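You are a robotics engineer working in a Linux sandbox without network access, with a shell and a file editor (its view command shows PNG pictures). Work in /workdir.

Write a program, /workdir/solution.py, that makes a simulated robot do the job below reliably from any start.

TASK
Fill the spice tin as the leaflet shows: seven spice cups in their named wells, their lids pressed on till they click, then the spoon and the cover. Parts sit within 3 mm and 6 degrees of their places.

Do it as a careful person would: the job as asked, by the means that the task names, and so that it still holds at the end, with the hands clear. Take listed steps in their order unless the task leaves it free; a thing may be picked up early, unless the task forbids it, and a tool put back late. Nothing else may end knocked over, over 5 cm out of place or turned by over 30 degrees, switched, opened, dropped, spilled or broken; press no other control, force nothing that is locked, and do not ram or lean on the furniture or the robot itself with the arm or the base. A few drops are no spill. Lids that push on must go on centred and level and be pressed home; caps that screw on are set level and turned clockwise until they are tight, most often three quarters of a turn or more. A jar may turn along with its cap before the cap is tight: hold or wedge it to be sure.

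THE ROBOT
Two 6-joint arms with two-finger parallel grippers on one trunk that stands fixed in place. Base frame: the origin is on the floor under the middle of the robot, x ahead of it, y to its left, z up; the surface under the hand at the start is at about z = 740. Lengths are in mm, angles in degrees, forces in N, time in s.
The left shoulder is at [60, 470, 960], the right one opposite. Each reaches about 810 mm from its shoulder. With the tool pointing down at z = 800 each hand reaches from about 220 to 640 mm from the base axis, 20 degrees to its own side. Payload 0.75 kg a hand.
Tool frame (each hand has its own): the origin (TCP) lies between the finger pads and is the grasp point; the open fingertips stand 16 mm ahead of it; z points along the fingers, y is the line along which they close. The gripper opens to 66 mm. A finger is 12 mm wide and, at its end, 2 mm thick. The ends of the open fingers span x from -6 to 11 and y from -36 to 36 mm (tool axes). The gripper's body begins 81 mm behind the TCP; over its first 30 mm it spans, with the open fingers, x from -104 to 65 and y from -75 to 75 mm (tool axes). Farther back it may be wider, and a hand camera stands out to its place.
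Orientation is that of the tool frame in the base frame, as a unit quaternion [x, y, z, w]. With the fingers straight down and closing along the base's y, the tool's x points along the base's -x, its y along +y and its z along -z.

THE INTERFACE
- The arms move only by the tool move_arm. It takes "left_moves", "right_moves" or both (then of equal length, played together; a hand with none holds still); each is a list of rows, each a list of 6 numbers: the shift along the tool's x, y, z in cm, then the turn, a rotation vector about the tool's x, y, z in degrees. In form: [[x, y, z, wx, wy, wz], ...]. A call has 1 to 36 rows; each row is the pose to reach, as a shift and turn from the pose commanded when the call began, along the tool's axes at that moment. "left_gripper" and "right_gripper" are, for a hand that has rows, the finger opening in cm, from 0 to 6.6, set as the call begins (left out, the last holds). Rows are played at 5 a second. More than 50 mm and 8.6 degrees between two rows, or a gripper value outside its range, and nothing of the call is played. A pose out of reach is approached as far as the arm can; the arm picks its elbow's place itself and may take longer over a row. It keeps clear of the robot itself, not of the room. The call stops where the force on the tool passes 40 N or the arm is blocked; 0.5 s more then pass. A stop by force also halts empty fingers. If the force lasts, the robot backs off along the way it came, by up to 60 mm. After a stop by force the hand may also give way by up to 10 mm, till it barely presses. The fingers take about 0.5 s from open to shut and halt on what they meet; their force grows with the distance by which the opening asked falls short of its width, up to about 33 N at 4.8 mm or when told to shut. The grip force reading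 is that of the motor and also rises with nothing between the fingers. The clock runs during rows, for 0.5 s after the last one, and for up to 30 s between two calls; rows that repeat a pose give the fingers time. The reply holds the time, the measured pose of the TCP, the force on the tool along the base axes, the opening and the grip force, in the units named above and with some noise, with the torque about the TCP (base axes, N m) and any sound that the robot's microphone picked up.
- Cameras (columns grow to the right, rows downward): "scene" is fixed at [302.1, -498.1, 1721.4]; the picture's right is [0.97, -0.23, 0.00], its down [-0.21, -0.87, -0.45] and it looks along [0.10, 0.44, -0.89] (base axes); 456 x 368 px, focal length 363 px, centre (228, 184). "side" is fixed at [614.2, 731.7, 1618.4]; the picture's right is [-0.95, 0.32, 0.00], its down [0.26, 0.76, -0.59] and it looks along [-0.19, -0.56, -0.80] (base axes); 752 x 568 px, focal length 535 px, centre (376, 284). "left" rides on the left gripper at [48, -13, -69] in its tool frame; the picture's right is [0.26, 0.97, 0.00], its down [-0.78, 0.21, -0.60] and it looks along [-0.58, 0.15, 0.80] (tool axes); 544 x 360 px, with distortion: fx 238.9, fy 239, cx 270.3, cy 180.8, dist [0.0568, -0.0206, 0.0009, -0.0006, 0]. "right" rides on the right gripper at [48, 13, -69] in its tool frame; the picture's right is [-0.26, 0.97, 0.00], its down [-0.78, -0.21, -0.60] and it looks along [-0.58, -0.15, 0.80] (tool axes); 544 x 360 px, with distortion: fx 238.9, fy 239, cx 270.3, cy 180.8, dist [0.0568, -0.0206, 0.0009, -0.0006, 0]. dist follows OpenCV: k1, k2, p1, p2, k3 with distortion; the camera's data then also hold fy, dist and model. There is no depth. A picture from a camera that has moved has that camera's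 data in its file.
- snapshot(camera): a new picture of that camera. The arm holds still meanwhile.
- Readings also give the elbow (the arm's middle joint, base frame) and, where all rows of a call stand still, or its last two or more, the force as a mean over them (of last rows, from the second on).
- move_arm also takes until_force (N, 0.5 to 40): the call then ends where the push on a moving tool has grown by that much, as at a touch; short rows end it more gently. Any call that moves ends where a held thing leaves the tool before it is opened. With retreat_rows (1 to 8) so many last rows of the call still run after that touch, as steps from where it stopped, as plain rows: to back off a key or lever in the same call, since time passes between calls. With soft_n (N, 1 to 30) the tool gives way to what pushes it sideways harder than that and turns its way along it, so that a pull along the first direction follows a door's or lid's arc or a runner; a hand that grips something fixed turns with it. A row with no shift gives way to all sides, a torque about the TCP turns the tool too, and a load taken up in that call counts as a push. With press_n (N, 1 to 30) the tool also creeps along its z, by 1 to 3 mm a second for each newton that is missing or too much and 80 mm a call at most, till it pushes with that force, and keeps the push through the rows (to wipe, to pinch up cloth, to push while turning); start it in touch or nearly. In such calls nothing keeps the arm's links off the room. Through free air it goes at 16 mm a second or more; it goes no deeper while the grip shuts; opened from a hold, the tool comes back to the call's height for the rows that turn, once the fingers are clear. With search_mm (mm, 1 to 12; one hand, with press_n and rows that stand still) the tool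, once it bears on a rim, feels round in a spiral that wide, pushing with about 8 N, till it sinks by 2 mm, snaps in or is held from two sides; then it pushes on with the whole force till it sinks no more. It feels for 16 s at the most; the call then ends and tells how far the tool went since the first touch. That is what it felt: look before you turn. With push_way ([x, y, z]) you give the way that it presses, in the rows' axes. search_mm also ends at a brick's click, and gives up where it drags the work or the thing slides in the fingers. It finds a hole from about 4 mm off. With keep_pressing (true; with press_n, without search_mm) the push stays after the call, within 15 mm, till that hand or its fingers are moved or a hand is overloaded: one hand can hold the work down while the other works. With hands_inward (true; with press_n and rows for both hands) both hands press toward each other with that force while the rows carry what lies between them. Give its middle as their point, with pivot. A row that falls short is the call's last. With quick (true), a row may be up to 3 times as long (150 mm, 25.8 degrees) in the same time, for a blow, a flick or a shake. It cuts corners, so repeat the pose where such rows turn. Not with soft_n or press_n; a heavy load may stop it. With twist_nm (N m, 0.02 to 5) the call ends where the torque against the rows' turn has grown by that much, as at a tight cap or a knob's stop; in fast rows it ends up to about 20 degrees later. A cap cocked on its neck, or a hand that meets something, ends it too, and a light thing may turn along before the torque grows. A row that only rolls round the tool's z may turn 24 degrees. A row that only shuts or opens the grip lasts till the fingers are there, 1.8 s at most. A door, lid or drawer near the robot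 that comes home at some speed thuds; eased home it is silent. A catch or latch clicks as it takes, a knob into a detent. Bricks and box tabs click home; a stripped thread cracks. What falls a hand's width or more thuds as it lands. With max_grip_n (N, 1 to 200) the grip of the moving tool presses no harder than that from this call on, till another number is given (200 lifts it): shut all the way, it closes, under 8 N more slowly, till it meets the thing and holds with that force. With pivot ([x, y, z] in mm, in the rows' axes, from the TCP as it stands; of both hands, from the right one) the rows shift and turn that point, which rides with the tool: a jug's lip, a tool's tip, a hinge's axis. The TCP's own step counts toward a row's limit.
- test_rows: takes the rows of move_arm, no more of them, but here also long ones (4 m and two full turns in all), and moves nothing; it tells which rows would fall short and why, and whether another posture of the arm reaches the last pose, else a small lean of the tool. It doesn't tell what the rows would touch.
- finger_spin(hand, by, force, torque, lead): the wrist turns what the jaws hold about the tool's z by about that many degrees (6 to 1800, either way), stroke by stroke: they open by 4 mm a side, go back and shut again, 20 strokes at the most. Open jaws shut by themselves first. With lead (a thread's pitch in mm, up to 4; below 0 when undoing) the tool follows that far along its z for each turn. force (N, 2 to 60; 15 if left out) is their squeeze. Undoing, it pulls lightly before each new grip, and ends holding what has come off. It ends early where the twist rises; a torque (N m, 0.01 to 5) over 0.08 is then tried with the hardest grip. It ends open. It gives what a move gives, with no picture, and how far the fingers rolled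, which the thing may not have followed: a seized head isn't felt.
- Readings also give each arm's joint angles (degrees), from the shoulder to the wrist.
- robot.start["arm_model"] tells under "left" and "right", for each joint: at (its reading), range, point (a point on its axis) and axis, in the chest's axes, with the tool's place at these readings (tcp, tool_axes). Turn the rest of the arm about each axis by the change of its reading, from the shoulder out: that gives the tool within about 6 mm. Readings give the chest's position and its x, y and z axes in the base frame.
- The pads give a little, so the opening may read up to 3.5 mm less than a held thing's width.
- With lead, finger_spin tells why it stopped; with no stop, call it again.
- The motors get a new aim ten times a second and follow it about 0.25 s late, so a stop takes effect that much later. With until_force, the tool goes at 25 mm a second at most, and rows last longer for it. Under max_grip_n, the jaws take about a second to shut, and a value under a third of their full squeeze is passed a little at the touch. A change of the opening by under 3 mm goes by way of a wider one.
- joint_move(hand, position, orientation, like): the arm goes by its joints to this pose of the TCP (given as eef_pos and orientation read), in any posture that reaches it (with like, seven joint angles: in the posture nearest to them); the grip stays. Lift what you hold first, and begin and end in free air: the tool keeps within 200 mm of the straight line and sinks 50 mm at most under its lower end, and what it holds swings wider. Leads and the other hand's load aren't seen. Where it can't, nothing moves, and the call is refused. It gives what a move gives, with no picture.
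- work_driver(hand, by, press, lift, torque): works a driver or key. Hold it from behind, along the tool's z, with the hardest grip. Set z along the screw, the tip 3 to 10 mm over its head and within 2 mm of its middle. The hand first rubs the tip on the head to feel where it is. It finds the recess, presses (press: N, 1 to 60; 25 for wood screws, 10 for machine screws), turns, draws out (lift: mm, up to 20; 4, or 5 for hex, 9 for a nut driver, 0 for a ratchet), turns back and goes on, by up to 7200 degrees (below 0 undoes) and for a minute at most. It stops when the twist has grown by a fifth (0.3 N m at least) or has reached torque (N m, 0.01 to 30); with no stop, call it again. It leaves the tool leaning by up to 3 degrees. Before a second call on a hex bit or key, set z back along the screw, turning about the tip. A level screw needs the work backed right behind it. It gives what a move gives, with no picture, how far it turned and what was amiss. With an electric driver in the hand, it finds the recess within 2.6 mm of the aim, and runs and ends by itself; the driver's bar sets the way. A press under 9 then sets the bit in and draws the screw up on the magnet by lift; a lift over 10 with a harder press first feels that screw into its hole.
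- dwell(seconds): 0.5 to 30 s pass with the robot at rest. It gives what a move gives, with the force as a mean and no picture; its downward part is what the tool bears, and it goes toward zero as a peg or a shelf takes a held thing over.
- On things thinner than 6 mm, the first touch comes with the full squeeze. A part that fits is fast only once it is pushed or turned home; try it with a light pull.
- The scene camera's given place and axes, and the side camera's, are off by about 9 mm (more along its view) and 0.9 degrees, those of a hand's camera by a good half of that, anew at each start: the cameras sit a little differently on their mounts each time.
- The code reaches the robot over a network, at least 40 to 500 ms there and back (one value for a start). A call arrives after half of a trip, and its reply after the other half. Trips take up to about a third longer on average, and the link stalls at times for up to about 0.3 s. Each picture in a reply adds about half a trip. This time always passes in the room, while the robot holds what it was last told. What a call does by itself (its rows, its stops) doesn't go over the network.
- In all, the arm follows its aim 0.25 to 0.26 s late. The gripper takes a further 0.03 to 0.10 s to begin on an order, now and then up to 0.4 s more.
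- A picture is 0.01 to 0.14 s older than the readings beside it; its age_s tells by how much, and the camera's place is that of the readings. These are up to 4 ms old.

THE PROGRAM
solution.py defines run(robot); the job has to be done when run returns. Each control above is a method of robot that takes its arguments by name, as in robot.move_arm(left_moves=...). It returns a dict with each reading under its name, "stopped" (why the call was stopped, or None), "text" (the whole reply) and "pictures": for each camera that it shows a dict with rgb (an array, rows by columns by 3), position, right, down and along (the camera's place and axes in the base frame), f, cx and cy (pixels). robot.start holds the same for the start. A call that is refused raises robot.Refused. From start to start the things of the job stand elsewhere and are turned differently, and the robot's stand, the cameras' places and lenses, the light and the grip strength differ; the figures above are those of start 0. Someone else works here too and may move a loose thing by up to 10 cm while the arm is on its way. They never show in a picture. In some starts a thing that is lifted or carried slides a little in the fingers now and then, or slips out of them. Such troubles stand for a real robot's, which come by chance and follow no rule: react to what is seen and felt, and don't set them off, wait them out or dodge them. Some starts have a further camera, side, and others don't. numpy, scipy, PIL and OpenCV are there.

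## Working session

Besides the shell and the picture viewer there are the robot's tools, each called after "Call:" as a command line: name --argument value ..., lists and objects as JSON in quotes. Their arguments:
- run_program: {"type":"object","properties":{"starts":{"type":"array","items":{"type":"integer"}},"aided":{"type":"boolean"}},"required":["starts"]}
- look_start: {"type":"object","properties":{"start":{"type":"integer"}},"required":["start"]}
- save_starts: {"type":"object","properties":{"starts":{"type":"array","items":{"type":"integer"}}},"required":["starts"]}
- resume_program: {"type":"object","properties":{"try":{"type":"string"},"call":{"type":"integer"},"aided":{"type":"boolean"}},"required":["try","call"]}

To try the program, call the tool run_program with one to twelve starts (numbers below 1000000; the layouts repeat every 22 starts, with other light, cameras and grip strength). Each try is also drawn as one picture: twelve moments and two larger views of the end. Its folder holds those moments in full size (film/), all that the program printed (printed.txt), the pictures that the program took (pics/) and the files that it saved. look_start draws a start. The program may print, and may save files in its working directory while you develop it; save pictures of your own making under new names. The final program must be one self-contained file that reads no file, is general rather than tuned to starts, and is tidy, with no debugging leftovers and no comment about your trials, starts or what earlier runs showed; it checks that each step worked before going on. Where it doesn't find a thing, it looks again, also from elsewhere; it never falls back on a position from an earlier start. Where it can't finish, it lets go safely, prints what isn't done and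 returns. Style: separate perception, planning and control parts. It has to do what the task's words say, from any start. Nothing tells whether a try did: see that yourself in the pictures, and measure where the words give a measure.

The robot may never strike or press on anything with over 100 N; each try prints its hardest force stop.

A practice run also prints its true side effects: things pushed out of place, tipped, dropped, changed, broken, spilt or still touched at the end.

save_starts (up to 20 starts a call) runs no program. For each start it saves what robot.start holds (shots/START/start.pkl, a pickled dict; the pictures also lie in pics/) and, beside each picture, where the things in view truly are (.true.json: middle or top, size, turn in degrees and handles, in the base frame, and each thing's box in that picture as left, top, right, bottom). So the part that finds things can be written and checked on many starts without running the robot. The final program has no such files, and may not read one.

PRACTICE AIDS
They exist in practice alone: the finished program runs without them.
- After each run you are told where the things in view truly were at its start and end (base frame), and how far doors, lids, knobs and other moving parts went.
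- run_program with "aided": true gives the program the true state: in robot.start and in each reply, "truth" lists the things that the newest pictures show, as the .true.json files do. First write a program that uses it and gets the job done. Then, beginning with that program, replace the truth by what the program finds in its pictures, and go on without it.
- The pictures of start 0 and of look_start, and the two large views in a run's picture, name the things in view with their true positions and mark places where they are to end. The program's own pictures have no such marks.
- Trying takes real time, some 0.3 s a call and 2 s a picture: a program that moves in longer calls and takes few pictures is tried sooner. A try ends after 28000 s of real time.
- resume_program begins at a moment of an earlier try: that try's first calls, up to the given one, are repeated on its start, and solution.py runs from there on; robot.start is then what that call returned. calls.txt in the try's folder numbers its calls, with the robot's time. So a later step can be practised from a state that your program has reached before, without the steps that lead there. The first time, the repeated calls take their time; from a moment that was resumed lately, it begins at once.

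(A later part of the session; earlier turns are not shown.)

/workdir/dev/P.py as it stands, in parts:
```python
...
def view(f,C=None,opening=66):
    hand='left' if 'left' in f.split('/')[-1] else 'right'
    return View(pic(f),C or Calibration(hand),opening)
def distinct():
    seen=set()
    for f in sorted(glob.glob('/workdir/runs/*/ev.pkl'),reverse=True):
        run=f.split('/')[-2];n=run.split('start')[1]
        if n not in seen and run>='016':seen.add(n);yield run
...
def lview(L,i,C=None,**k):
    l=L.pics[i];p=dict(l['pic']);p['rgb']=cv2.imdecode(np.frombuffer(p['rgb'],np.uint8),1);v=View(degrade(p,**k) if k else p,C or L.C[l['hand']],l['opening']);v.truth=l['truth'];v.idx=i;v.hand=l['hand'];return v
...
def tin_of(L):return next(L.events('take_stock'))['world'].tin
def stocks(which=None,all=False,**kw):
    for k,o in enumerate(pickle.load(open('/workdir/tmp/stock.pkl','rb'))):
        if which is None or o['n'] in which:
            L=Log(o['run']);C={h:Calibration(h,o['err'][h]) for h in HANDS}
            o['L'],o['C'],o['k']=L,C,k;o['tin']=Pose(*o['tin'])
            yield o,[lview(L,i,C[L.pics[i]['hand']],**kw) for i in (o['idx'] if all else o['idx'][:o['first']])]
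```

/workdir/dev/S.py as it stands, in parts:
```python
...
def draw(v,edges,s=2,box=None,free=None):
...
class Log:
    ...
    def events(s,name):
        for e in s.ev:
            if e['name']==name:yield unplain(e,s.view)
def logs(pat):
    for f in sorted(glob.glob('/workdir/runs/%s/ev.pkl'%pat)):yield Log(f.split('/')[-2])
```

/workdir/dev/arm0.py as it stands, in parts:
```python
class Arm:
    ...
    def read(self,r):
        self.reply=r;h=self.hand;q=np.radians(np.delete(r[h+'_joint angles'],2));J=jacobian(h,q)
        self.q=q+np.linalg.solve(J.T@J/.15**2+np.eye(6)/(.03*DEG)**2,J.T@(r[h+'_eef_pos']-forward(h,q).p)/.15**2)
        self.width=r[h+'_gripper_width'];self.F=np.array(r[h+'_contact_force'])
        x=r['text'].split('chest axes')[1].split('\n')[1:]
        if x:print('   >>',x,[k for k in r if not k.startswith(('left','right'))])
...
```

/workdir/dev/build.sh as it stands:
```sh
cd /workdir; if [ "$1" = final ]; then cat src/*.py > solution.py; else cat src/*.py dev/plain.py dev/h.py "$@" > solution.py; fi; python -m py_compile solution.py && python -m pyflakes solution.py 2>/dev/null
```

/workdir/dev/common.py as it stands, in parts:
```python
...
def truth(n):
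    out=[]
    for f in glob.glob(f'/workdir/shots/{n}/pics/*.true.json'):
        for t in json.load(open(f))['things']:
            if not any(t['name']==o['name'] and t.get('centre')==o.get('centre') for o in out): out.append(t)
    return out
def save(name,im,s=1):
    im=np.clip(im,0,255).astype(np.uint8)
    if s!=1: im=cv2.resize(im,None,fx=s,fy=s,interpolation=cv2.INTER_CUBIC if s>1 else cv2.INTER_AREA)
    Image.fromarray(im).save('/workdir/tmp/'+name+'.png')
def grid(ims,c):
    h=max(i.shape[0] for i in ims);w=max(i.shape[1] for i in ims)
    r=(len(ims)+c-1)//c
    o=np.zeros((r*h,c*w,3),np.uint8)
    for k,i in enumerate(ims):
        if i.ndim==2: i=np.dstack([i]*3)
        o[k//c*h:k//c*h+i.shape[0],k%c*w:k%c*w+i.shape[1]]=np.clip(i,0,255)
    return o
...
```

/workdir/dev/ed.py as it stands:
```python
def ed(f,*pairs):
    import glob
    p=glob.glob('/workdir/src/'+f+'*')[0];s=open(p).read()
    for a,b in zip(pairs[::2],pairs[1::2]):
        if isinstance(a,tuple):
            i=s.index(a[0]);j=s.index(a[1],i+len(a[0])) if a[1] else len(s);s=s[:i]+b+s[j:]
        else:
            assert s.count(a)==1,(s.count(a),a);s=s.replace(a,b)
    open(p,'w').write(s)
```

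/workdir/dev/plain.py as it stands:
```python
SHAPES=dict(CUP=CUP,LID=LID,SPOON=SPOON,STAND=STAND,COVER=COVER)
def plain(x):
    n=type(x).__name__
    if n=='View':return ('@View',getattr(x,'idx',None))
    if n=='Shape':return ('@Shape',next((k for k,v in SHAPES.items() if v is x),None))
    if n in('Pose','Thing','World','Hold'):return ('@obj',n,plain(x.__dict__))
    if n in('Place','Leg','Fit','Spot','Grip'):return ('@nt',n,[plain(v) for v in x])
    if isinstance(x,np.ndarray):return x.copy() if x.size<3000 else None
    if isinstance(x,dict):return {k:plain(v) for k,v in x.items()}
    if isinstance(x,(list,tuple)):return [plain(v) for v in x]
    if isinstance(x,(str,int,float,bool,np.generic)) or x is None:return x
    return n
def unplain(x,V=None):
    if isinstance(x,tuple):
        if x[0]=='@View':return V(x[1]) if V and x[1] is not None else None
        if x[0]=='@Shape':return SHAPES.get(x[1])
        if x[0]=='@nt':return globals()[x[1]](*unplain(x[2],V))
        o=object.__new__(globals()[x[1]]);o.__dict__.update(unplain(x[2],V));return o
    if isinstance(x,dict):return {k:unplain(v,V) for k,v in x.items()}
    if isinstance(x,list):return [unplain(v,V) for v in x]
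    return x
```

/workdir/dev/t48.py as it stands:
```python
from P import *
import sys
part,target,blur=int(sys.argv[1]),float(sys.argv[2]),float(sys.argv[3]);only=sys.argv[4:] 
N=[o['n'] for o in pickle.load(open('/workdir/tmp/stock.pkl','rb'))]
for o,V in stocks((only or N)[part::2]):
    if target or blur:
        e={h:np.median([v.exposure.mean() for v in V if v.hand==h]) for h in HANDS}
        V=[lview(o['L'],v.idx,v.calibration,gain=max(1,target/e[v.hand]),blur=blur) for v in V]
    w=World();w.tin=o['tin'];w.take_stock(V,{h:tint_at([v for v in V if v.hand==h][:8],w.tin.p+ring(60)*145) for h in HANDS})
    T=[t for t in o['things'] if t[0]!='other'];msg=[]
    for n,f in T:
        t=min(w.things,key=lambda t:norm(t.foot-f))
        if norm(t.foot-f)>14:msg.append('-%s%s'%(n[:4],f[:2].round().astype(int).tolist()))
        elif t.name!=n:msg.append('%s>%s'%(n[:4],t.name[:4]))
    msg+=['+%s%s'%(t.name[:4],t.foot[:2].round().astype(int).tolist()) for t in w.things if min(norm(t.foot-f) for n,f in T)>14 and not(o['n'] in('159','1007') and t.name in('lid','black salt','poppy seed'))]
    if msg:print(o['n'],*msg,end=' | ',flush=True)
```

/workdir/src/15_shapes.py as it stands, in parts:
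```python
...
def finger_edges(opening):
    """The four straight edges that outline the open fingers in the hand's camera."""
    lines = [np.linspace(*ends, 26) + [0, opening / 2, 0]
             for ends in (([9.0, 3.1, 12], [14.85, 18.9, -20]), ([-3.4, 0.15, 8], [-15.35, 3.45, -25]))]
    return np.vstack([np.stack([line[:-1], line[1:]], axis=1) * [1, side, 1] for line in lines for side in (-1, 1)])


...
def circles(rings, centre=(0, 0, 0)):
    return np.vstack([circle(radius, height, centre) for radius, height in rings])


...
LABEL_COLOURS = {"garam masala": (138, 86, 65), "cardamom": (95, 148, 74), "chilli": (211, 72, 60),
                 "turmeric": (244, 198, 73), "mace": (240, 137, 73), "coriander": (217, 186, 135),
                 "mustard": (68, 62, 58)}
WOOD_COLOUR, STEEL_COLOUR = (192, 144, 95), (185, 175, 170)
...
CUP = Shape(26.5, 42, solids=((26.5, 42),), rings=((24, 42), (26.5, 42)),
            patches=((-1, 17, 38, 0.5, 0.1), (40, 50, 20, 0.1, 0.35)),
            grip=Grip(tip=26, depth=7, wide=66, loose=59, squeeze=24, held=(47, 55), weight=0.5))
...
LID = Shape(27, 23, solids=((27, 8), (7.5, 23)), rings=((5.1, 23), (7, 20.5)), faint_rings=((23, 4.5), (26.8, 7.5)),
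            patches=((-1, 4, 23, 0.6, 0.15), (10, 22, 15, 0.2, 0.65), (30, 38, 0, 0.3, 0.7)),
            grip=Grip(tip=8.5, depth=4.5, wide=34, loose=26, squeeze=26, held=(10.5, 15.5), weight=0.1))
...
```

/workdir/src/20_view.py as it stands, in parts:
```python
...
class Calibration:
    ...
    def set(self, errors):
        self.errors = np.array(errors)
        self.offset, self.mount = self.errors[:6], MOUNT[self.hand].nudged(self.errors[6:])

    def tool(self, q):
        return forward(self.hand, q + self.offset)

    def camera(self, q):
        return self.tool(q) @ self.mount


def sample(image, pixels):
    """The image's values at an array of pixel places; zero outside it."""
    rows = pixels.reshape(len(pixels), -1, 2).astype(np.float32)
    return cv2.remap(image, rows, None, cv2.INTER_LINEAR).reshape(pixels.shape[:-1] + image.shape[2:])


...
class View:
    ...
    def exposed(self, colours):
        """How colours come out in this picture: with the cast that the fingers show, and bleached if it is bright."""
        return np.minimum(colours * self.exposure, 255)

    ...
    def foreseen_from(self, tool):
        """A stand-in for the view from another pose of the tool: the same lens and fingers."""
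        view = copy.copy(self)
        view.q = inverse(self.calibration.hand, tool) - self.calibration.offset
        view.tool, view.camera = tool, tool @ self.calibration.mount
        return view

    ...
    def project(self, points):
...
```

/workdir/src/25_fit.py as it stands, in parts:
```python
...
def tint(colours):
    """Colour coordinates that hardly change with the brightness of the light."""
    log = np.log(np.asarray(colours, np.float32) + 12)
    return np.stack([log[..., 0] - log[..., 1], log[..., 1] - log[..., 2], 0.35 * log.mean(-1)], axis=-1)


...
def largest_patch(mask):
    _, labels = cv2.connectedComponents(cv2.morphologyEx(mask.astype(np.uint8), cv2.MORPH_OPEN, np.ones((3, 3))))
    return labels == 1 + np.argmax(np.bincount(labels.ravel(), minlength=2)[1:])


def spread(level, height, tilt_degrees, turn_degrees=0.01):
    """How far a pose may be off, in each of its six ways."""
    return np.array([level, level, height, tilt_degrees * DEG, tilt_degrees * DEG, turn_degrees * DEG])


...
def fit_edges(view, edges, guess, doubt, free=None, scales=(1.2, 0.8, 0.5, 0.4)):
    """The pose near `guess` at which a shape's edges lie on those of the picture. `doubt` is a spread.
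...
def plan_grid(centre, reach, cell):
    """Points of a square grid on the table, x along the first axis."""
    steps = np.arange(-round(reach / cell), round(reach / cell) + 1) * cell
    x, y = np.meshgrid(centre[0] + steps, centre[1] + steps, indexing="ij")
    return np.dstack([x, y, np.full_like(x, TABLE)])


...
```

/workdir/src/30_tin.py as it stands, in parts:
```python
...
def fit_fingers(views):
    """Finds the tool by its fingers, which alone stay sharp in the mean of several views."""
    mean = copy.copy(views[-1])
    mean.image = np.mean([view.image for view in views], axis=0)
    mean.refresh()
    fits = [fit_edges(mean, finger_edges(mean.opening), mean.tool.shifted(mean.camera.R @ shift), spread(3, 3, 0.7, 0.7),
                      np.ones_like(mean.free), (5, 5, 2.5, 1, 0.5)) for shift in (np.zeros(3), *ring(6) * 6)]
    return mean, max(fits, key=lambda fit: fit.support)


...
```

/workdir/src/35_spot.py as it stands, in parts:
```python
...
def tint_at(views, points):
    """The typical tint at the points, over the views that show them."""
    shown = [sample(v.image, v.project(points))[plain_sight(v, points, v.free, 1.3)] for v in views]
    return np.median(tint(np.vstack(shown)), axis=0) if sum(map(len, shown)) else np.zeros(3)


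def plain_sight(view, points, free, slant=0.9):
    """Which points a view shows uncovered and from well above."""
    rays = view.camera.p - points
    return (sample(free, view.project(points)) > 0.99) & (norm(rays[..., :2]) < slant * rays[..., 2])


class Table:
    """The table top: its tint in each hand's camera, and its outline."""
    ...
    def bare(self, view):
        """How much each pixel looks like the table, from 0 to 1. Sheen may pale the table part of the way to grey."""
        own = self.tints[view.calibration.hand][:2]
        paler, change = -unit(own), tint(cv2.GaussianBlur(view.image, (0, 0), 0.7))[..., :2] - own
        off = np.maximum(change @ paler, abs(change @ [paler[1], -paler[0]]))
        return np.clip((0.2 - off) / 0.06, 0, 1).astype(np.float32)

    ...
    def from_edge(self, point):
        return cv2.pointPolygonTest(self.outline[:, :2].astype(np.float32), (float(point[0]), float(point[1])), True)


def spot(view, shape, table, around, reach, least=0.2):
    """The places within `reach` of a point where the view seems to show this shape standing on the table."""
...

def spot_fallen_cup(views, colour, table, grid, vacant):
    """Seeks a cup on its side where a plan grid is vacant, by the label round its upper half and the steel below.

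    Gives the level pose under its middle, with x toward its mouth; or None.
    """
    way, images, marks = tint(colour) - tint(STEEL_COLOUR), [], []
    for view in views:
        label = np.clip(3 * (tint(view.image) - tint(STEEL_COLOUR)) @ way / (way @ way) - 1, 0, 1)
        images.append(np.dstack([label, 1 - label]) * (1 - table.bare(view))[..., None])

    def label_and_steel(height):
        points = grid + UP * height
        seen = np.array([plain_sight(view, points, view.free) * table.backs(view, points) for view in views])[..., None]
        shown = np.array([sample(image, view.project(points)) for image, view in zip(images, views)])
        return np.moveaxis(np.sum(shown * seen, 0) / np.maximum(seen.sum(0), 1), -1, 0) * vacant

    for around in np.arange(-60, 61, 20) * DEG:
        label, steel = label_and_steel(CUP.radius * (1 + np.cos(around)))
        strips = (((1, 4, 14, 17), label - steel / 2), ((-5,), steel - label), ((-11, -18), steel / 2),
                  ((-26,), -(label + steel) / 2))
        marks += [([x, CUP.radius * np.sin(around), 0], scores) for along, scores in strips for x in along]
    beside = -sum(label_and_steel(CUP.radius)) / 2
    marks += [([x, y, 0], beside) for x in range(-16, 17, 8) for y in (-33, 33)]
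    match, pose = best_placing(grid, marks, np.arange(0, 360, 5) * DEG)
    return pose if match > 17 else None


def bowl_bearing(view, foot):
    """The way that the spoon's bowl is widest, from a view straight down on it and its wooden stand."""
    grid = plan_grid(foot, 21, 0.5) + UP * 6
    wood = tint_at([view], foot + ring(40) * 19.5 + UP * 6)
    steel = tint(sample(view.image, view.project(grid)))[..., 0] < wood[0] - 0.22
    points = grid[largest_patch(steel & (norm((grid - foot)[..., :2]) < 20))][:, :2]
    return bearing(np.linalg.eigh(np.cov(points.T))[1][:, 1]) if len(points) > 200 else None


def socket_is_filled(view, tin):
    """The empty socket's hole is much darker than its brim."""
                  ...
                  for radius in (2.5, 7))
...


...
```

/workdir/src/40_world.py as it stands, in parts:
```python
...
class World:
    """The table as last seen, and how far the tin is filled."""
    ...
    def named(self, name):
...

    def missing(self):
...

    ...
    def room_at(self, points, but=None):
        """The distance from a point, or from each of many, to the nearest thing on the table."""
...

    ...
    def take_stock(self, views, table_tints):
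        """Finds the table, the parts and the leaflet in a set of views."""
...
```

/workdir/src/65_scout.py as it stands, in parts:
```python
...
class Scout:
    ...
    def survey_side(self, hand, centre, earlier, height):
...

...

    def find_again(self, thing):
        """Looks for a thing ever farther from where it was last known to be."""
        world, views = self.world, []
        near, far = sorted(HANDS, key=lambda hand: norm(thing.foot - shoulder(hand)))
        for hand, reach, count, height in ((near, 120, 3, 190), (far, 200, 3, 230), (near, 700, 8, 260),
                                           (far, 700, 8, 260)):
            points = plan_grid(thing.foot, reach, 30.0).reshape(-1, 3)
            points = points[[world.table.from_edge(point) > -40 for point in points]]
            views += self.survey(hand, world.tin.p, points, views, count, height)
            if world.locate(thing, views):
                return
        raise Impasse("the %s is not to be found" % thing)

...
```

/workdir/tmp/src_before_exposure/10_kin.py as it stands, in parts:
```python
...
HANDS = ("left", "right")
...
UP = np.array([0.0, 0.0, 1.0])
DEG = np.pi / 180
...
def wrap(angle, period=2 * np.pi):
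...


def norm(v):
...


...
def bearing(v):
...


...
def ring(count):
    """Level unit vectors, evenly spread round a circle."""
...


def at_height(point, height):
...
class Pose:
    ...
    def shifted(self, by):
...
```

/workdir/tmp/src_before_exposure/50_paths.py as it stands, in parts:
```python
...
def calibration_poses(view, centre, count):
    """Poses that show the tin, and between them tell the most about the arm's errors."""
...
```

```bash
cd /workdir/dev; kill -- -$(cat /tmp/bash_jobs.1000/b1155f64dec0/pid) 2>/dev/null; sleep 1; free -m | head -2; cat > r48.sh <<'E'
export OMP_NUM_THREADS=1 OPENBLAS_NUM_THREADS=1
o=../tmp/o_$1_$2; python t48.py 0 "$@" > $o.0 & python t48.py 1 "$@" > $o.1; wait; cat $o.0 $o.1; echo
E
cat > t49.py <<'E'
from P import *
import cProfile,pstats
o,V=next(stocks(['1023']));w=World();w.tin=o['tin'];T={h:tint_at([v for v in V if v.hand==h][:8],w.tin.p+ring(60)*145) for h in HANDS}
cProfile.run('w.take_stock(V,T)','/tmp/p');pstats.Stats('/tmp/p').sort_stats('tottime').print_stats(7)
E
python t49.py | cut -c1-140 | tail -14; python - <<'E'
from P import *
for run in distinct():
    if run.split('start')[1] in('147','127','1117'):
        L=Log(run);E=[e for e in L.ev if e['name']=='take_stock'];print(run,[unplain(e['world']).missing() for e in E[1:]])
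E
```

```text
               total        used        free      shared  buff/cache   available
Mem:            3984         520        3031          13         679        3464

   Ordered by: internal time
   List reduced from 213 to 7 due to restriction <7>

   ncalls  tottime  percall  cumtime  percall filename:lineno(function)
      896   11.920    0.013   11.920    0.013 {filter2D}
    16921    7.031    0.000    7.675    0.000 /workdir/src/20_view.py:80(project)
   167506    6.045    0.000    6.045    0.000 {method 'reduce' of 'numpy.ufunc' objects}
      112    1.706    0.015   32.624    0.291 /workdir/src/35_spot.py:55(spot)
    17369    1.537    0.000    1.537    0.000 {remap}
      112    1.201    0.011   17.045    0.152 /workdir/src/25_fit.py:101(ring_map)


032_start1117 [['cardamom']]
019_start147 [['turmeric'], ['turmeric'], ['turmeric'], ['turmeric'], ['turmeric']]
018_start127 [['cardamom'], ['cardamom'], ['cardamom'], ['cardamom']]
```

```bash
cd /workdir/dev; cat > t50.py <<'E'
from P import *
import sys
L=Log('032_start1056');v0={h:next(L.view(i) for i in range(len(L.pics)) if L.pics[i]['hand']==h) for h in HANDS}
class R(Scout):
    def __init__(s):s.last_view=v0
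    def look_from(s,h,p):return v0[h].foreseen_from(p)
S=R();out=[];rel=[]
for n in range(22):
    T=truth(n);tin=at_height([t for t in T if t['name']=='spice tin'][0]['centre'],0);V=[]
    for h in HANDS:
        own=[v0[h].foreseen_from(p) for p in calibration_poses(v0[h],tin,7)];V+=own+S.survey_side(h,tin,own,260)
    for t in T:
        if 'cup' in t['name']:
            f=at_height(t['centre'],0);rel.append(f-tin);k=sum(plain_sight(v,f+circles((LID if 'lid' in t['name'] else CUP).rings)[:,0],v.free).mean()>.9 for v in V)
            if k<2:out.append('%d:%s%s=%d'%(n,t['name'][:5],(f-tin)[:2].round().astype(int).tolist(),k))
print(*out);print(np.min(rel,0),np.max(rel,0))
E
time python t50.py
```

```text
0:chill[-209, 225]=1 0:coria[48, 196]=1 0:cup l[-206, 118]=1 2:garam[195, 453]=1 4:coria[204, 234]=1 4:cup l[-271, -38]=0 5:coria[-262, 218]=1 6:chill[149, 303]=1 7:turme[170, 385]=0 7:musta[241, 282]=1 8:turme[-143, 222]=1 9:carda[142, 285]=1 10:garam[-226, 494]=1 10:carda[209, 373]=1 10:coria[-7, 202]=1 10:cup l[-249, 59]=1 10:cup l[-272, -362]=1 11:turme[182, 355]=1 15:garam[-184, 44]=1 15:musta[-137, 194]=1 15:cup l[-215, -34]=1 16:chill[-156, 396]=1 16:carda[178, 349]=1 16:mace [-162, 254]=1 16:cup l[-210, 17]=1 17:carda[267, 374]=0 17:musta[123, 176]=1 17:coria[219, 255]=1 19:coria[175, 306]=1 21:musta[223, 287]=1 21:mace [-185, 254]=1
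[-272. -537.    0.] [267. 515.   0.]
real	0m36.573s
user	0m36.586s
sys	0m0.087s
```

```bash
cd /workdir/dev; python - <<'E'
from ed import ed
ed('65','range(-290, 260, 36)','range(-290, 330, 36)','earlier, 6, height','earlier, 9, height')
ed('50','range(-280, 30, 50)','range(-280, 80, 50)')
E
python t50.py; (sh r48.sh 1.6 0 1056 1008 1023 1068 1074 0 3 20 19 13 9 6 12 155 147 153; sh r48.sh 0 0 159 1007 147 1068) > ../tmp/o48 2>&1 & sleep 500; cat ../tmp/o48
```

```text
0:coria[48, 196]=1 7:musta[241, 282]=1 10:coria[-7, 202]=1 19:mace [34, 191]=1
[-272. -537.    0.] [267. 515.   0.]
1056 -lid[430, -430] -lid[351, -227] -lid[304, -377] | 1023 -lid[503, -392] -lid[326, -254] | 3 -lid[450, -483] | 19 -lid[358, -517] -lid[253, -276] | 1008 -lid[488, -503] -lid[355, -337] | 20 -lid[466, -468] | 13 -lid[248, -249] | 6 -popp[501, 437] | 153 -lid[459, -435] | 
1007 -card[754, 481] | 
```

```bash
cd /workdir/dev; cat > t51.py <<'E'
from P import *
ims=[]
for n,f in (('1056',[351,-227]),('1023',[503,-392]),('19',[253,-276]),('1008',[355,-337])):
  f=at_height(f,0)
  for o,V in stocks([n]):
    V=[v for v in V if v.hand=='right'];e=np.median([v.exposure.mean() for v in V]);V=[lview(o['L'],v.idx,v.calibration,gain=1.6/e) for v in V]
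    t=tint_at(V[:8],o['tin'].p+ring(60)*145);T=Table(dict(right=t),V,o['tin'].p)
    S=[v for v in V if plain_sight(v,f+circles(LID.rings)[:,0],v.free).mean()>.9];print(n,'gain %.1f'%(1.6/e),t,'edge %.0f'%T.from_edge(f),[[round(float(s.score),2) for s in spot(v,LID,T,f,12,.05)][:1] for v in S])
    for v in (S*2)[:2]:
        u=tuple(map(float,v.project(f+UP*10)));ims+=[cv2.resize(cv2.getRectSubPix(x,(110,110),u),(165,165)) for x in (v.image,T.bare(v)*255)]
save('a',grid(ims,8))
E
python t51.py
```

```text
1056 gain 2.0 [-0.27  0.    1.9 ] edge 41 [[0.33], [], [], [0.85]]
1023 gain 1.7 [-0.28  0.02  1.91] edge -66 [[], [], []]
19 gain 1.9 [-0.24  0.    1.93] edge 61 [[0.53]]
1008 gain 2.3 [-0.32  0.    1.92] edge -1 [[0.42], [], [0.51]]
```

View /workdir/tmp/a.png

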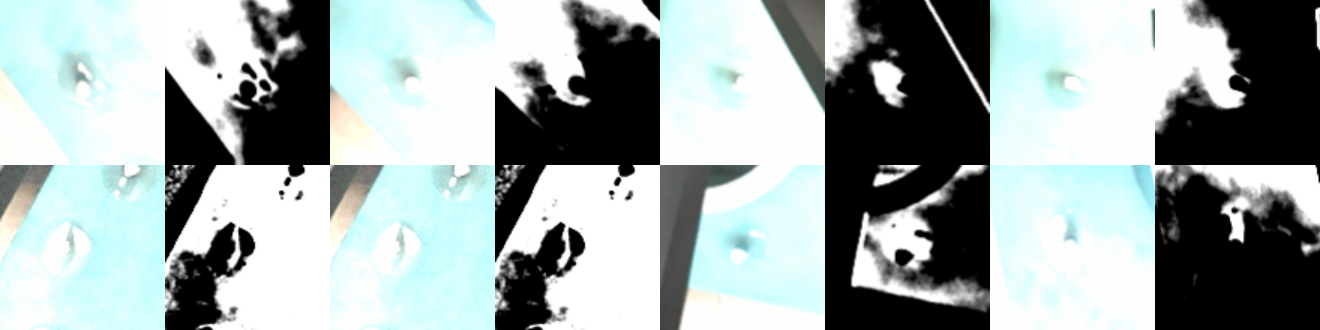

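```bash
cd /workdir/dev; cat > t52.py <<'E'
from P import *
def bb2(view, foot):
    grid = plan_grid(foot, 21, 0.5) + UP * 6
    wood = tint_at([view], foot + ring(40) * 19.5 + UP * 6)
    steel = tint(sample(view.image, view.project(grid)))[..., :2].sum(-1) < wood[:2].sum() * .45
    points = grid[largest_patch(steel & (norm((grid - foot)[..., :2]) < 20))][:, :2]
    return bearing(np.linalg.eigh(np.cov(points.T))[1][:, 1]) if len(points) > 200 else None
R=[];S=[];ims=[]
for run in distinct():
    L=Log(run);E={h:np.median([L.view(i).exposure.mean() for i in [i for i,p in enumerate(L.pics) if p['hand']==h][:8:2]]) for h in HANDS}
    for e in L.events('bowl_bearing'):
        v,f=e['args'];r=[]
        if e['out'] is None:print(run,'None',bb2(v,f));continue
        for t in (0,1.35,1.65):
            w=lview(L,v.idx,gain=max(1,t/E[v.hand]));r+=[99 if b is None else abs(wrap(b-e['out'],np.pi))/DEG for b in (bowl_bearing(w,f),bb2(w,f))]
        R.append(r)
        if max(r[1::2])>8 or run.endswith(('t127','t4')):print(run,np.round(r));ims+=[draw(x,[],2,(f,36)) for x in (v,w)]
    for e in L.events('socket_is_filled'):
        v,t=e['args'];S.append((e['out'],socket_is_filled(lview(L,v.idx,gain=max(1,1.65/E[v.hand])),t)))
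print(np.percentile(R,[50,90,100],axis=0));print(np.mean(S,0),len(S));save('a',grid(ims[:16],8))
E
python t52.py; cat t24.py | head -30 | cut -c1-200
```

```text
020_start7 None None
020_start7 None None
020_start7 None None
020_start7 None None
020_start7 None None
020_start7 None None
020_start7 None None
020_start7 None None
020_start7 None None
020_start7 None None
020_start7 None None
020_start7 None None
020_start7 None None
020_start7 None None
020_start7 None None
020_start7 None None
020_start7 None None
020_start7 None None
020_start7 None None
020_start7 None None
020_start4 [ 0.  0.  0.  0. 99.  0.]
020_start4 [ 0.  1.  0.  1. 99.  1.]
018_start127 None 1.1103393213180912
018_start127 [0. 0. 0. 0. 1. 0.]
[[ 0.    0.31  0.5   0.27 99.    0.24]
 [ 0.01  1.01 20.32  0.75 99.    0.82]
 [ 0.41  2.74 99.    1.83 99.    1.6 ]]
[1. 1.] 28
from S import *
from collections import Counter
def cases(n=6):
    rng=np.random.default_rng(0)
    for L in itertools.chain(logs('019*'),logs('021*')):
        for e in list(L.events('bring'))[:4]:
            w=e['world'];w.table=T0(L,e);cup=w.named(e['args'][1].name)
            o=cup.foot
            for _ in range(n):
                a=rng.uniform(0,2*np.pi);p=o.copy();hit=False
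                for s in range(int(rng.uniform(20,150))):
                    if w.room_at(p+heading(a),cup)<28:p=p-heading(a)*min(s,rng.uniform(0,15));hit=True;break
                    p=p+heading(a)
                if w.table.from_edge(p)<0:continue
                cup.foot=p;yield w,cup,a+rng.choice([-1,1])*np.pi/2+rng.normal()*.3,hit
def T0(L,e,c={}):
    if L.name not in c:
        V=[L.view(i) for i in range(28)];w=e['world'];c[L.name]=Table({h:tint_at([v for v in V if v.hand==h],w.tin.p+ring(60)*145) for h in HANDS},V,w.tin.p)
    return c[L.name]
if __name__=='__main__':
    C=Counter()
    for w,cup,m,hit in cases():
        P=Planner(w);ok=lambda k,l,dz=0,op=66:any(P.stance_cost(h,FALLEN_CUP,cup.foot+UP*dz,m+k*np.pi/2,l*DEG,op)<np.inf for h in HANDS)
        d=any(ok(2,l) or ok(0,-l) for l in (22,28,33,38,43,50))
        r=any(ok(k,s*l) for k in (0,2) for s in (1,-1) for l in LEANS/DEG)
        x=any(ok(k,s*l,18,56) for k in (1,3) for s in (1,-1) for l in LEANS/DEG)
        C[hit,'direct' if d else 'reloc' if r else 'axial' if x else 'none']+=1
    print(sorted(C.items()))
```

```bash
cd /workdir/dev; python - <<'E'
from ed import ed
ed('35','''    steel = tint(sample(view.image, view.project(grid)))[..., 0] < wood[0] - 0.22
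''','''    steel = tint(sample(view.image, view.project(grid)))[..., :2].sum(-1) < 0.45 * wood[:2].sum()
''')
E
cat > t53.py <<'E'
from P import *
import re
src=open('/workdir/src/35_spot.py').read();f=src[src.index('def spot_fallen_cup'):src.index('def bowl_bearing')].replace('return pose if match > 17 else None','return match,pose')
exec(f.replace('def spot_fallen_cup','def old'))
exec(f.replace('def spot_fallen_cup','def new').replace("        label = np.clip(3 * (tint(view.image) - tint(STEEL_COLOUR)) @ way","        a,b=tint(view.exposed([STEEL_COLOUR,colour]));way=b-a\n        label = np.clip(3 * (tint(view.image) - a) @ way"))
R=[]
for L in logs('024*'):
    e0=np.median([L.view(i).exposure.mean() for i in range(14,22)]);TB={};seen=set()
    for g in (1,1.55/e0):
        V=[lview(L,i,gain=g) for i in range(28)];tin=tin_of(L);TB[g]=Table({h:tint_at([v for v in V if v.hand==h],tin.p+ring(60)*145) for h in HANDS},V,tin.p)
    for e in L.events('find_again'):
        w=e['world'];t=w.named(e['args'][1].name);i=e['pic']+1
        T=[x for x in L.pics[i]['truth'] if x['name']==t.name+' cup']
        if t.shape is not CUP or not T or T[0]['tilt']<60 or t.name in seen:continue
        seen.add(t.name);gr=plan_grid(t.foot,200,2.0);r=[]
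        for g in TB:
            V=[lview(L,j,gain=g) for j in range(i,i+3)]
            for fn in (old,new):m,p=fn(V,LABEL_COLOURS[t.name],TB[g],gr,w.room_at(gr,t)>-3);r+=[m,norm((p.p-T[0]['centre'])[:2])]
        R.append(r)
R=np.array(R);print(len(R));print(np.percentile(R,[0,10,50,90],axis=0));print(((R[:,::2]>17)&(R[:,1::2]<20)).sum(0))
E
time python t53.py
```

```text
25
[[24.48  0.97 26.64  0.97 10.18  0.97 13.04  0.97]
 [28.2   2.43 28.42  2.43 11.25  2.34 17.04  2.43]
 [32.18  4.81 33.63  4.91 18.39  5.71 24.19  5.71]
 [38.65  6.5  38.68  6.5  34.56 16.71 36.5  10.64]]
[24 24 13 22]
real	0m41.690s
user	0m40.811s
sys	0m0.771s
```

```bash
cd /workdir/dev; python - <<'E'
from ed import ed
ed('35','''    way, images, marks = tint(colour) - tint(STEEL_COLOUR), [], []
    for view in views:
        label = np.clip(3 * (tint(view.image) - tint(STEEL_COLOUR)) @ way / (way @ way) - 1, 0, 1)
''','''    images, marks = [], []
    for view in views:
        grey = tint(view.exposed(STEEL_COLOUR))
        way = tint(view.exposed(colour)) - grey
        label = np.clip(3 * (tint(view.image) - grey) @ way / (way @ way) - 1, 0, 1)
''')
ed('30','''    fits = [fit_edges(mean, finger_edges(mean.opening), mean.tool.shifted(mean.camera.R @ shift), spread(3, 3, 0.7, 0.7),
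                      np.ones_like(mean.free), (5, 5, 2.5, 1, 0.5)) for shift in (np.zeros(3), *ring(6) * 6)]
''','''    guesses = [mean.tool] + [mean.tool.shifted(mean.camera.R @ shift) for shift in ring(6) * 6]
    fits = [fit_edges(mean, finger_edges(mean.opening), guess, spread(3, 3, 0.7, 0.7), free=np.ones_like(mean.free),
                      scales=(5, 5, 2.5, 1, 0.5)) for guess in guesses]
''')
E
cd ..; sh dev/build.sh final; python dev/lint.py; sh dev/build.sh
```

```text
unused []
undefined ['setback', 'trouble']
1888 lines
```

Call:
run_program --starts '[159,1007,127,147,1035,1087,1103]' --aided true

```text
start 159: the program ran to its end; ended at 991 s after 583 calls; force stops 0; side effects: none; picture: runs/033_start159/film.png
truly, at the start (base frame, mm): spice tin middle [571.0, 12.0, 760.0], turned -178.0 degrees; garam masala cup middle [707.0, 450.0, 761.0], turned -18.0 degrees; turmeric cup middle [397.0, 486.0, 761.0], turned 107.0 degrees; chilli cup middle [397.0, 115.0, 761.0], turned 178.0 degrees; cardamom cup middle [617.0, 447.0, 761.0], turned 27.0 degrees; mustard cup middle [416.0, 275.0, 761.0], turned 8.0 degrees; coriander cup middle [309.0, 230.0, 761.0], turned -151.0 degrees; mace cup middle [503.0, 380.0, 761.0], turned -48.0 degrees; spice spoon middle [433.0, -193.0, 774.0], turned -92.0 degrees; tin cover middle [604.0, -308.0, 787.0], turned -88.0 degrees; cup lid middle [406.0, 372.0, 751.0], turned 59.0 degrees; cup lid middle [380.0, 2.0, 751.0], turned 81.0 degrees; cup lid middle [355.0, -89.0, 751.0], turned -15.0 degrees; cup lid middle [315.0, -187.0, 751.0], turned -23.0 degrees; cup lid middle [324.0, -470.0, 751.0], turned 124.0 degrees; cup lid middle [367.0, -362.0, 751.0], turned -141.0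 degrees
truly, at the end (base frame, mm): spice tin middle [468.0, -26.0, 760.0], turned -178.0 degrees; garam masala cup middle [469.0, -26.0, 765.0], turned -50.0 degrees; turmeric cup middle [401.0, -29.0, 765.0], turned 120.0 degrees; chilli cup middle [437.0, -86.0, 765.0], turned 161.0 degrees; cardamom cup middle [505.0, -83.0, 765.0], turned -34.0 degrees; mustard cup middle [537.0, -23.0, 765.0], turned -60.0 degrees; coriander cup middle [500.0, 35.0, 765.0], turned -77.0 degrees; mace cup middle [433.0, 31.0, 765.0], turned -59.0 degrees; spice spoon middle [465.0, 63.0, 786.0], turned -177.0 degrees; tin cover middle [469.0, -26.0, 801.0], turned -59.0 degrees; cup lid middle [537.0, -23.0, 793.0], turned 83.0 degrees; cup lid middle [433.0, 31.0, 793.0], turned 113.0 degrees; cup lid middle [500.0, 35.0, 793.0], turned 8.0 degrees; cup lid middle [401.0, -29.0, 793.0], turned -77.0 degrees; cup lid middle [469.0, -26.0, 793.0], turned 104.0 degrees; cup lid middle [505.0, -83.0, 793.0], turned 178.0 degrees
Setback: the move stopped: stopped in row 11 (left hand): the held thing left the tool; the commanded pose is now the measured one.
Setback: the lid is not where it was.
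Setback: the tin was lost from sight.
Setback: the move stopped: stopped in row 14 (right hand): the held thing left the tool; the commanded pose is now the measured one.
The tin is filled and covered.

start 1007: the program ran to its end; ended at 703 s after 417 calls; force stops 0; side effects: none; picture: runs/033_start1007/film.png
truly, at the start (base frame, mm): spice tin middle [487.0, 106.0, 760.0], turned -93.0 degrees; garam masala cup middle [318.0, 589.0, 761.0], turned 86.0 degrees; turmeric cup middle [467.0, 582.0, 761.0], turned -36.0 degrees; chilli cup middle [314.0, 330.0, 761.0], turned 179.0 degrees; cardamom cup middle [754.0, 480.0, 761.0], turned -53.0 degrees; mustard cup middle [610.0, 282.0, 761.0], turned 51.0 degrees; coriander cup middle [706.0, 361.0, 761.0], turned -69.0 degrees; mace cup middle [415.0, 444.0, 761.0], turned -142.0 degrees; spice spoon middle [446.0, -63.0, 774.0], turned -116.0 degrees; tin cover middle [554.0, -249.0, 787.0], turned -91.0 degrees; cup lid middle [317.0, 191.0, 751.0], turned -103.0 degrees; cup lid middle [299.0, 96.0, 751.0], turned 26.0 degrees; cup lid middle [361.0, -308.0, 751.0], turned -162.0 degrees; cup lid middle [340.0, -79.0, 751.0], turned 37.0 degrees; cup lid middle [331.0, -212.0, 751.0], turned -87.0 degrees; cup lid middle [309.0, -397.0, 751.0], turned -126.0 degrees
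truly, at the end (base frame, mm): spice tin middle [490.0, 104.0, 760.0], turned -94.0 degrees; garam masala cup middle [490.0, 103.0, 765.0], turned 70.0 degrees; turmeric cup middle [485.0, 35.0, 765.0], turned -85.0 degrees; chilli cup middle [547.0, 65.0, 765.0], turned -131.0 degrees; cardamom cup middle [552.0, 133.0, 765.0], turned -119.0 degrees; mustard cup middle [495.0, 171.0, 765.0], turned 19.0 degrees; coriander cup middle [433.0, 140.0, 765.0], turned -130.0 degrees; mace cup middle [429.0, 72.0, 765.0], turned -154.0 degrees; spice spoon middle [401.0, 109.0, 786.0], turned -93.0 degrees; tin cover middle [490.0, 104.0, 801.0], turned -92.0 degrees; cup lid middle [495.0, 171.0, 793.0], turned -48.0 degrees; cup lid middle [552.0, 133.0, 793.0], turned 91.0 degrees; cup lid middle [485.0, 35.0, 793.0], turned 167.0 degrees; cup lid middle [547.0, 65.0, 793.0], turned 60.0 degrees; cup lid middle [433.0, 140.0, 793.0], turned -113.0 degrees; cup lid middle [490.0, 103.0, 793.0], turned -161.0 degrees
The tin is filled and covered.

start 127: the program ran to its end; ended at 654 s after 414 calls; force stops 0; side effects: none; picture: runs/033_start127/film.png
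truly, at the start (base frame, mm): spice tin middle [487.0, 106.0, 760.0], turned -93.0 degrees; garam masala cup middle [318.0, 589.0, 761.0], turned 86.0 degrees; turmeric cup middle [467.0, 582.0, 761.0], turned -36.0 degrees; chilli cup middle [314.0, 330.0, 761.0], turned 179.0 degrees; cardamom cup middle [754.0, 480.0, 761.0], turned -53.0 degrees; mustard cup middle [610.0, 282.0, 761.0], turned 51.0 degrees; coriander cup middle [706.0, 361.0, 761.0], turned -69.0 degrees; mace cup middle [415.0, 444.0, 761.0], turned -142.0 degrees; spice spoon middle [446.0, -63.0, 774.0], turned -116.0 degrees; tin cover middle [554.0, -249.0, 787.0], turned -91.0 degrees; cup lid middle [317.0, 191.0, 751.0], turned -103.0 degrees; cup lid middle [299.0, 96.0, 751.0], turned 26.0 degrees; cup lid middle [361.0, -308.0, 751.0], turned -162.0 degrees; cup lid middle [340.0, -79.0, 751.0], turned 37.0 degrees; cup lid middle [331.0, -212.0, 751.0], turned -87.0 degrees; cup lid middle [309.0, -397.0, 751.0], turned -126.0 degrees
truly, at the end (base frame, mm): spice tin middle [490.0, 103.0, 760.0], turned -93.0 degrees; garam masala cup middle [490.0, 104.0, 765.0], turned 71.0 degrees; turmeric cup middle [485.0, 36.0, 765.0], turned -83.0 degrees; chilli cup middle [546.0, 66.0, 765.0], turned -132.0 degrees; cardamom cup middle [552.0, 134.0, 765.0], turned -119.0 degrees; mustard cup middle [494.0, 172.0, 765.0], turned 17.0 degrees; coriander cup middle [433.0, 140.0, 765.0], turned -130.0 degrees; mace cup middle [430.0, 72.0, 765.0], turned -155.0 degrees; spice spoon middle [401.0, 108.0, 786.0], turned -93.0 degrees; tin cover middle [490.0, 103.0, 801.0], turned -92.0 degrees; cup lid middle [494.0, 172.0, 793.0], turned -55.0 degrees; cup lid middle [552.0,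 134.0, 793.0], turned 92.0 degrees; cup lid middle [485.0, 36.0, 793.0], turned 167.0 degrees; cup lid middle [546.0, 66.0, 793.0], turned 60.0 degrees; cup lid middle [433.0, 140.0, 793.0], turned -113.0 degrees; cup lid middle [490.0, 104.0, 793.0], turned -162.0 degrees
The tin is filled and covered.

start 147: the program ran to its end; ended at 668 s after 436 calls; force stops 0; side effects: none; picture: runs/033_start147/film.png
truly, at the start (base frame, mm): spice tin middle [513.0, -5.0, 760.0], turned -95.0 degrees; garam masala cup middle [329.0, 39.0, 761.0], turned 82.0 degrees; turmeric cup middle [440.0, 366.0, 761.0], turned 106.0 degrees; chilli cup middle [581.0, 192.0, 761.0], turned -174.0 degrees; cardamom cup middle [431.0, 504.0, 761.0], turned 85.0 degrees; mustard cup middle [376.0, 189.0, 761.0], turned -81.0 degrees; coriander cup middle [654.0, 403.0, 761.0], turned 15.0 degrees; mace cup middle [331.0, 307.0, 761.0], turned 46.0 degrees; spice spoon middle [384.0, -171.0, 774.0], turned -95.0 degrees; tin cover middle [598.0, -423.0, 787.0], turned -79.0 degrees; cup lid middle [286.0, 138.0, 751.0], turned -88.0 degrees; cup lid middle [298.0, -39.0, 751.0], turned 96.0 degrees; cup lid middle [583.0, -178.0, 751.0], turned -178.0 degrees; cup lid middle [291.0, -200.0, 751.0], turned -78.0 degrees; cup lid middle [336.0, -279.0, 751.0], turned 179.0 degrees; cup lid middle [334.0, -406.0, 751.0], turned 156.0 degrees
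truly, at the end (base frame, mm): spice tin middle [514.0, -6.0, 760.0], turned -95.0 degrees; garam masala cup middle [514.0, -6.0, 765.0], turned 48.0 degrees; turmeric cup middle [508.0, -73.0, 765.0], turned 147.0 degrees; chilli cup middle [570.0, -44.0, 765.0], turned -155.0 degrees; cardamom cup middle [576.0, 22.0, 765.0], turned 76.0 degrees; mustard cup middle [520.0, 61.0, 765.0], turned -16.0 degrees; coriander cup middle [459.0, 32.0, 765.0], turned -32.0 degrees; mace cup middle [451.0, -35.0, 765.0], turned 96.0 degrees; spice spoon middle [425.0, 1.0, 786.0], turned -95.0 degrees; tin cover middle [514.0, -5.0, 801.0], turned -63.0 degrees; cup lid middle [576.0, 22.0, 793.0], turned -19.0 degrees; cup lid middle [520.0, 61.0, 793.0], turned 131.0 degrees; cup lid middle [451.0, -35.0, 793.0], turned -160.0 degrees; cup lid middle [459.0, 32.0, 793.0], turned -133.0 degrees; cup lid middle [570.0, -44.0, 793.0], turned 124.0 degrees; cup lid middle [514.0, -6.0, 793.0], turned 122.0 degrees
Setback: the move stopped: stopped in row 17 (left hand): the held thing left the tool; the commanded pose is now the measured one.
The tin is filled and covered.

start 1035: the program ran to its end; ended at 721 s after 439 calls; force stops 0; side effects: none; picture: runs/033_start1035/film.png
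truly, at the start (base frame, mm): spice tin middle [557.0, 55.0, 760.0], turned -97.0 degrees; garam masala cup middle [373.0, 478.0, 761.0], turned -61.0 degrees; turmeric cup middle [670.0, 425.0, 761.0], turned -24.0 degrees; chilli cup middle [365.0, 173.0, 761.0], turned -69.0 degrees; cardamom cup middle [525.0, 531.0, 761.0], turned -149.0 degrees; mustard cup middle [464.0, 345.0, 761.0], turned 127.0 degrees; coriander cup middle [417.0, 259.0, 761.0], turned 108.0 degrees; mace cup middle [464.0, 441.0, 761.0], turned -119.0 degrees; spice spoon middle [437.0, -117.0, 774.0], turned -95.0 degrees; tin cover middle [603.0, -228.0, 787.0], turned -90.0 degrees; cup lid middle [336.0, 346.0, 751.0], turned -112.0 degrees; cup lid middle [360.0, 44.0, 751.0], turned -13.0 degrees; cup lid middle [353.0, -57.0, 751.0], turned -41.0 degrees; cup lid middle [438.0, -231.0, 751.0], turned -169.0 degrees; cup lid middle [481.0, -411.0, 751.0], turned 117.0 degrees; cup lid middle [358.0, -290.0, 751.0], turned 2.0 degrees
truly, at the end (base frame, mm): spice tin middle [561.0, 53.0, 760.0], turned -98.0 degrees; garam masala cup middle [561.0, 53.0, 765.0], turned -39.0 degrees; turmeric cup middle [553.0, -13.0, 765.0], turned -41.0 degrees; chilli cup middle [616.0, 13.0, 765.0], turned -27.0 degrees; cardamom cup middle [624.0, 80.0, 765.0], turned -168.0 degrees; mustard cup middle [571.0, 120.0, 765.0], turned 122.0 degrees; coriander cup middle [508.0, 95.0, 765.0], turned 123.0 degrees; mace cup middle [499.0, 27.0, 765.0], turned -106.0 degrees; spice spoon middle [473.0, 65.0, 786.0], turned -97.0 degrees; tin cover middle [562.0, 54.0, 801.0], turned -104.0 degrees; cup lid middle [624.0, 80.0, 793.0], turned -61.0 degrees; cup lid middle [508.0, 95.0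, 793.0], turned 20.0 degrees; cup lid middle [571.0, 120.0, 793.0], turned -14.0 degrees; cup lid middle [616.0, 13.0, 793.0], turned -112.0 degrees; cup lid middle [499.0, 27.0, 793.0], turned 110.0 degrees; cup lid middle [553.0, -13.0, 793.0], turned -49.0 degrees
The tin is filled and covered.

start 1087: the program ran to its end; ended at 1070 s after 547 calls; force stops 0; side effects: none; picture: runs/033_start1087/film.png
truly, at the start (base frame, mm): spice tin middle [608.0, 149.0, 760.0], turned -87.0 degrees; garam masala cup middle [408.0, 272.0, 761.0], turned -105.0 degrees; turmeric cup middle [515.0, 648.0, 761.0], turned -120.0 degrees; chilli cup middle [442.0, 352.0, 761.0], turned -106.0 degrees; cardamom cup middle [750.0, 434.0, 761.0], turned -8.0 degrees; mustard cup middle [398.0, 549.0, 761.0], turned -123.0 degrees; coriander cup middle [677.0, 347.0, 761.0], turned 107.0 degrees; mace cup middle [487.0, 514.0, 761.0], turned 165.0 degrees; spice spoon middle [488.0, -20.0, 774.0], turned -90.0 degrees; tin cover middle [623.0, -181.0, 787.0], turned -83.0 degrees; cup lid middle [660.0, 513.0, 751.0], turned 152.0 degrees; cup lid middle [408.0, 134.0, 751.0], turned 161.0 degrees; cup lid middle [409.0, 35.0, 751.0], turned -101.0 degrees; cup lid middle [414.0, -45.0, 751.0], turned -85.0 degrees; cup lid middle [415.0, -147.0, 751.0], turned -108.0 degrees; cup lid middle [411.0, -241.0, 751.0], turned -126.0 degrees
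truly, at the end (base frame, mm): spice tin middle [506.0, 121.0, 760.0], turned -88.0 degrees; garam masala cup middle [507.0, 121.0, 765.0], turned -63.0 degrees; turmeric cup middle [509.0, 54.0, 765.0], turned -120.0 degrees; chilli cup middle [567.0, 89.0, 765.0], turned -76.0 degrees; cardamom cup middle [565.0, 157.0, 765.0], turned -49.0 degrees; mustard cup middle [505.0, 189.0, 765.0], turned -144.0 degrees; coriander cup middle [447.0, 153.0, 765.0], turned 72.0 degrees; mace cup middle [449.0, 85.0, 765.0], turned 159.0 degrees; spice spoon middle [417.0, 119.0, 786.0], turned -90.0 degrees; tin cover middle [508.0, 122.0, 801.0], turned -88.0 degrees; cup lid middle [449.0, 85.0, 793.0], turned 116.0 degrees; cup lid middle [447.0, 153.0, 793.0], turned -164.0 degrees; cup lid middle [505.0, 189.0, 793.0], turned -64.0 degrees; cup lid middle [507.0, 121.0, 793.0], turned -55.0 degrees; cup lid middle [565.0, 157.0, 793.0], turned -80.0 degrees; cup lid middle [509.0, 54.0, 793.0], turned -98.0 degrees
Setback: the turmeric cup is not where it was.
Setback: the move stopped: stopped in row 9 (right hand): the held thing left the tool; the commanded pose is now the measured one.
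The tin is filled and covered.

start 1103: the program ran to its end; ended at 870 s after 482 calls; force stops 0; side effects: none; picture: runs/033_start1103/film.png
truly, at the start (base frame, mm): spice tin middle [432.0, 56.0, 760.0], turned -96.0 degrees; garam masala cup middle [411.0, 367.0, 761.0], turned 149.0 degrees; turmeric cup middle [525.0, 517.0, 761.0], turned -149.0 degrees; chilli cup middle [285.0, 266.0, 761.0], turned 150.0 degrees; cardamom cup middle [238.0, 384.0, 761.0], turned 103.0 degrees; mustard cup middle [323.0, 394.0, 761.0], turned 22.0 degrees; coriander cup middle [517.0, 402.0, 761.0], turned -82.0 degrees; mace cup middle [403.0, 501.0, 761.0], turned 156.0 degrees; spice spoon middle [335.0, -152.0, 774.0], turned -90.0 degrees; tin cover middle [485.0, -269.0, 787.0], turned -93.0 degrees; cup lid middle [249.0, 141.0, 751.0], turned -30.0 degrees; cup lid middle [251.0, 49.0, 751.0], turned -68.0 degrees; cup lid middle [242.0, -51.0, 751.0], turned -86.0 degrees; cup lid middle [263.0, -146.0, 751.0], turned -88.0 degrees; cup lid middle [259.0, -268.0, 751.0], turned 157.0 degrees; cup lid middle [246.0, -423.0, 751.0], turned 5.0 degrees
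truly, at the end (base frame, mm): spice tin middle [432.0, 55.0, 760.0], turned -96.0 degrees; garam masala cup middle [433.0, 55.0, 765.0], turned 173.0 degrees; turmeric cup middle [425.0, -13.0, 765.0], turned 153.0 degrees; chilli cup middle [486.0, 16.0, 765.0], turned -117.0 degrees; cardamom cup middle [495.0, 82.0, 765.0], turned -176.0 degrees; mustard cup middle [439.0, 122.0, 765.0], turned 57.0 degrees; coriander cup middle [378.0, 95.0, 765.0], turned -101.0 degrees; mace cup middle [370.0, 29.0, 765.0], turned 45.0 degrees; spice spoon middle [343.0, 65.0, 786.0], turned -96.0 degrees; tin cover middle [432.0, 56.0, 801.0], turned -100.0 degrees; cup lid middle [495.0, 82.0, 793.0], turned 43.0 degrees; cup lid middle [378.0, 95.0, 793.0], turned -52.0 degrees; cup lid middle [439.0, 122.0, 793.0], turned -46.0 degrees; cup lid middle [370.0, 29.0, 793.0], turned 165.0 degrees; cup lid middle [425.0, -13.0, 793.0], turned 104.0 degrees; cup lid middle [433.0, 55.0, 793.0], turned -55.0 degrees
Setback: the move stopped: stopped in row 11 (left hand): the held thing left the tool; the commanded pose is now the measured one.
Setback: the move stopped: stopped in row 12 (left hand): the held thing left the tool; the commanded pose is now the measured one.
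Setback: the lid is not where it was.
The tin is filled and covered.
```

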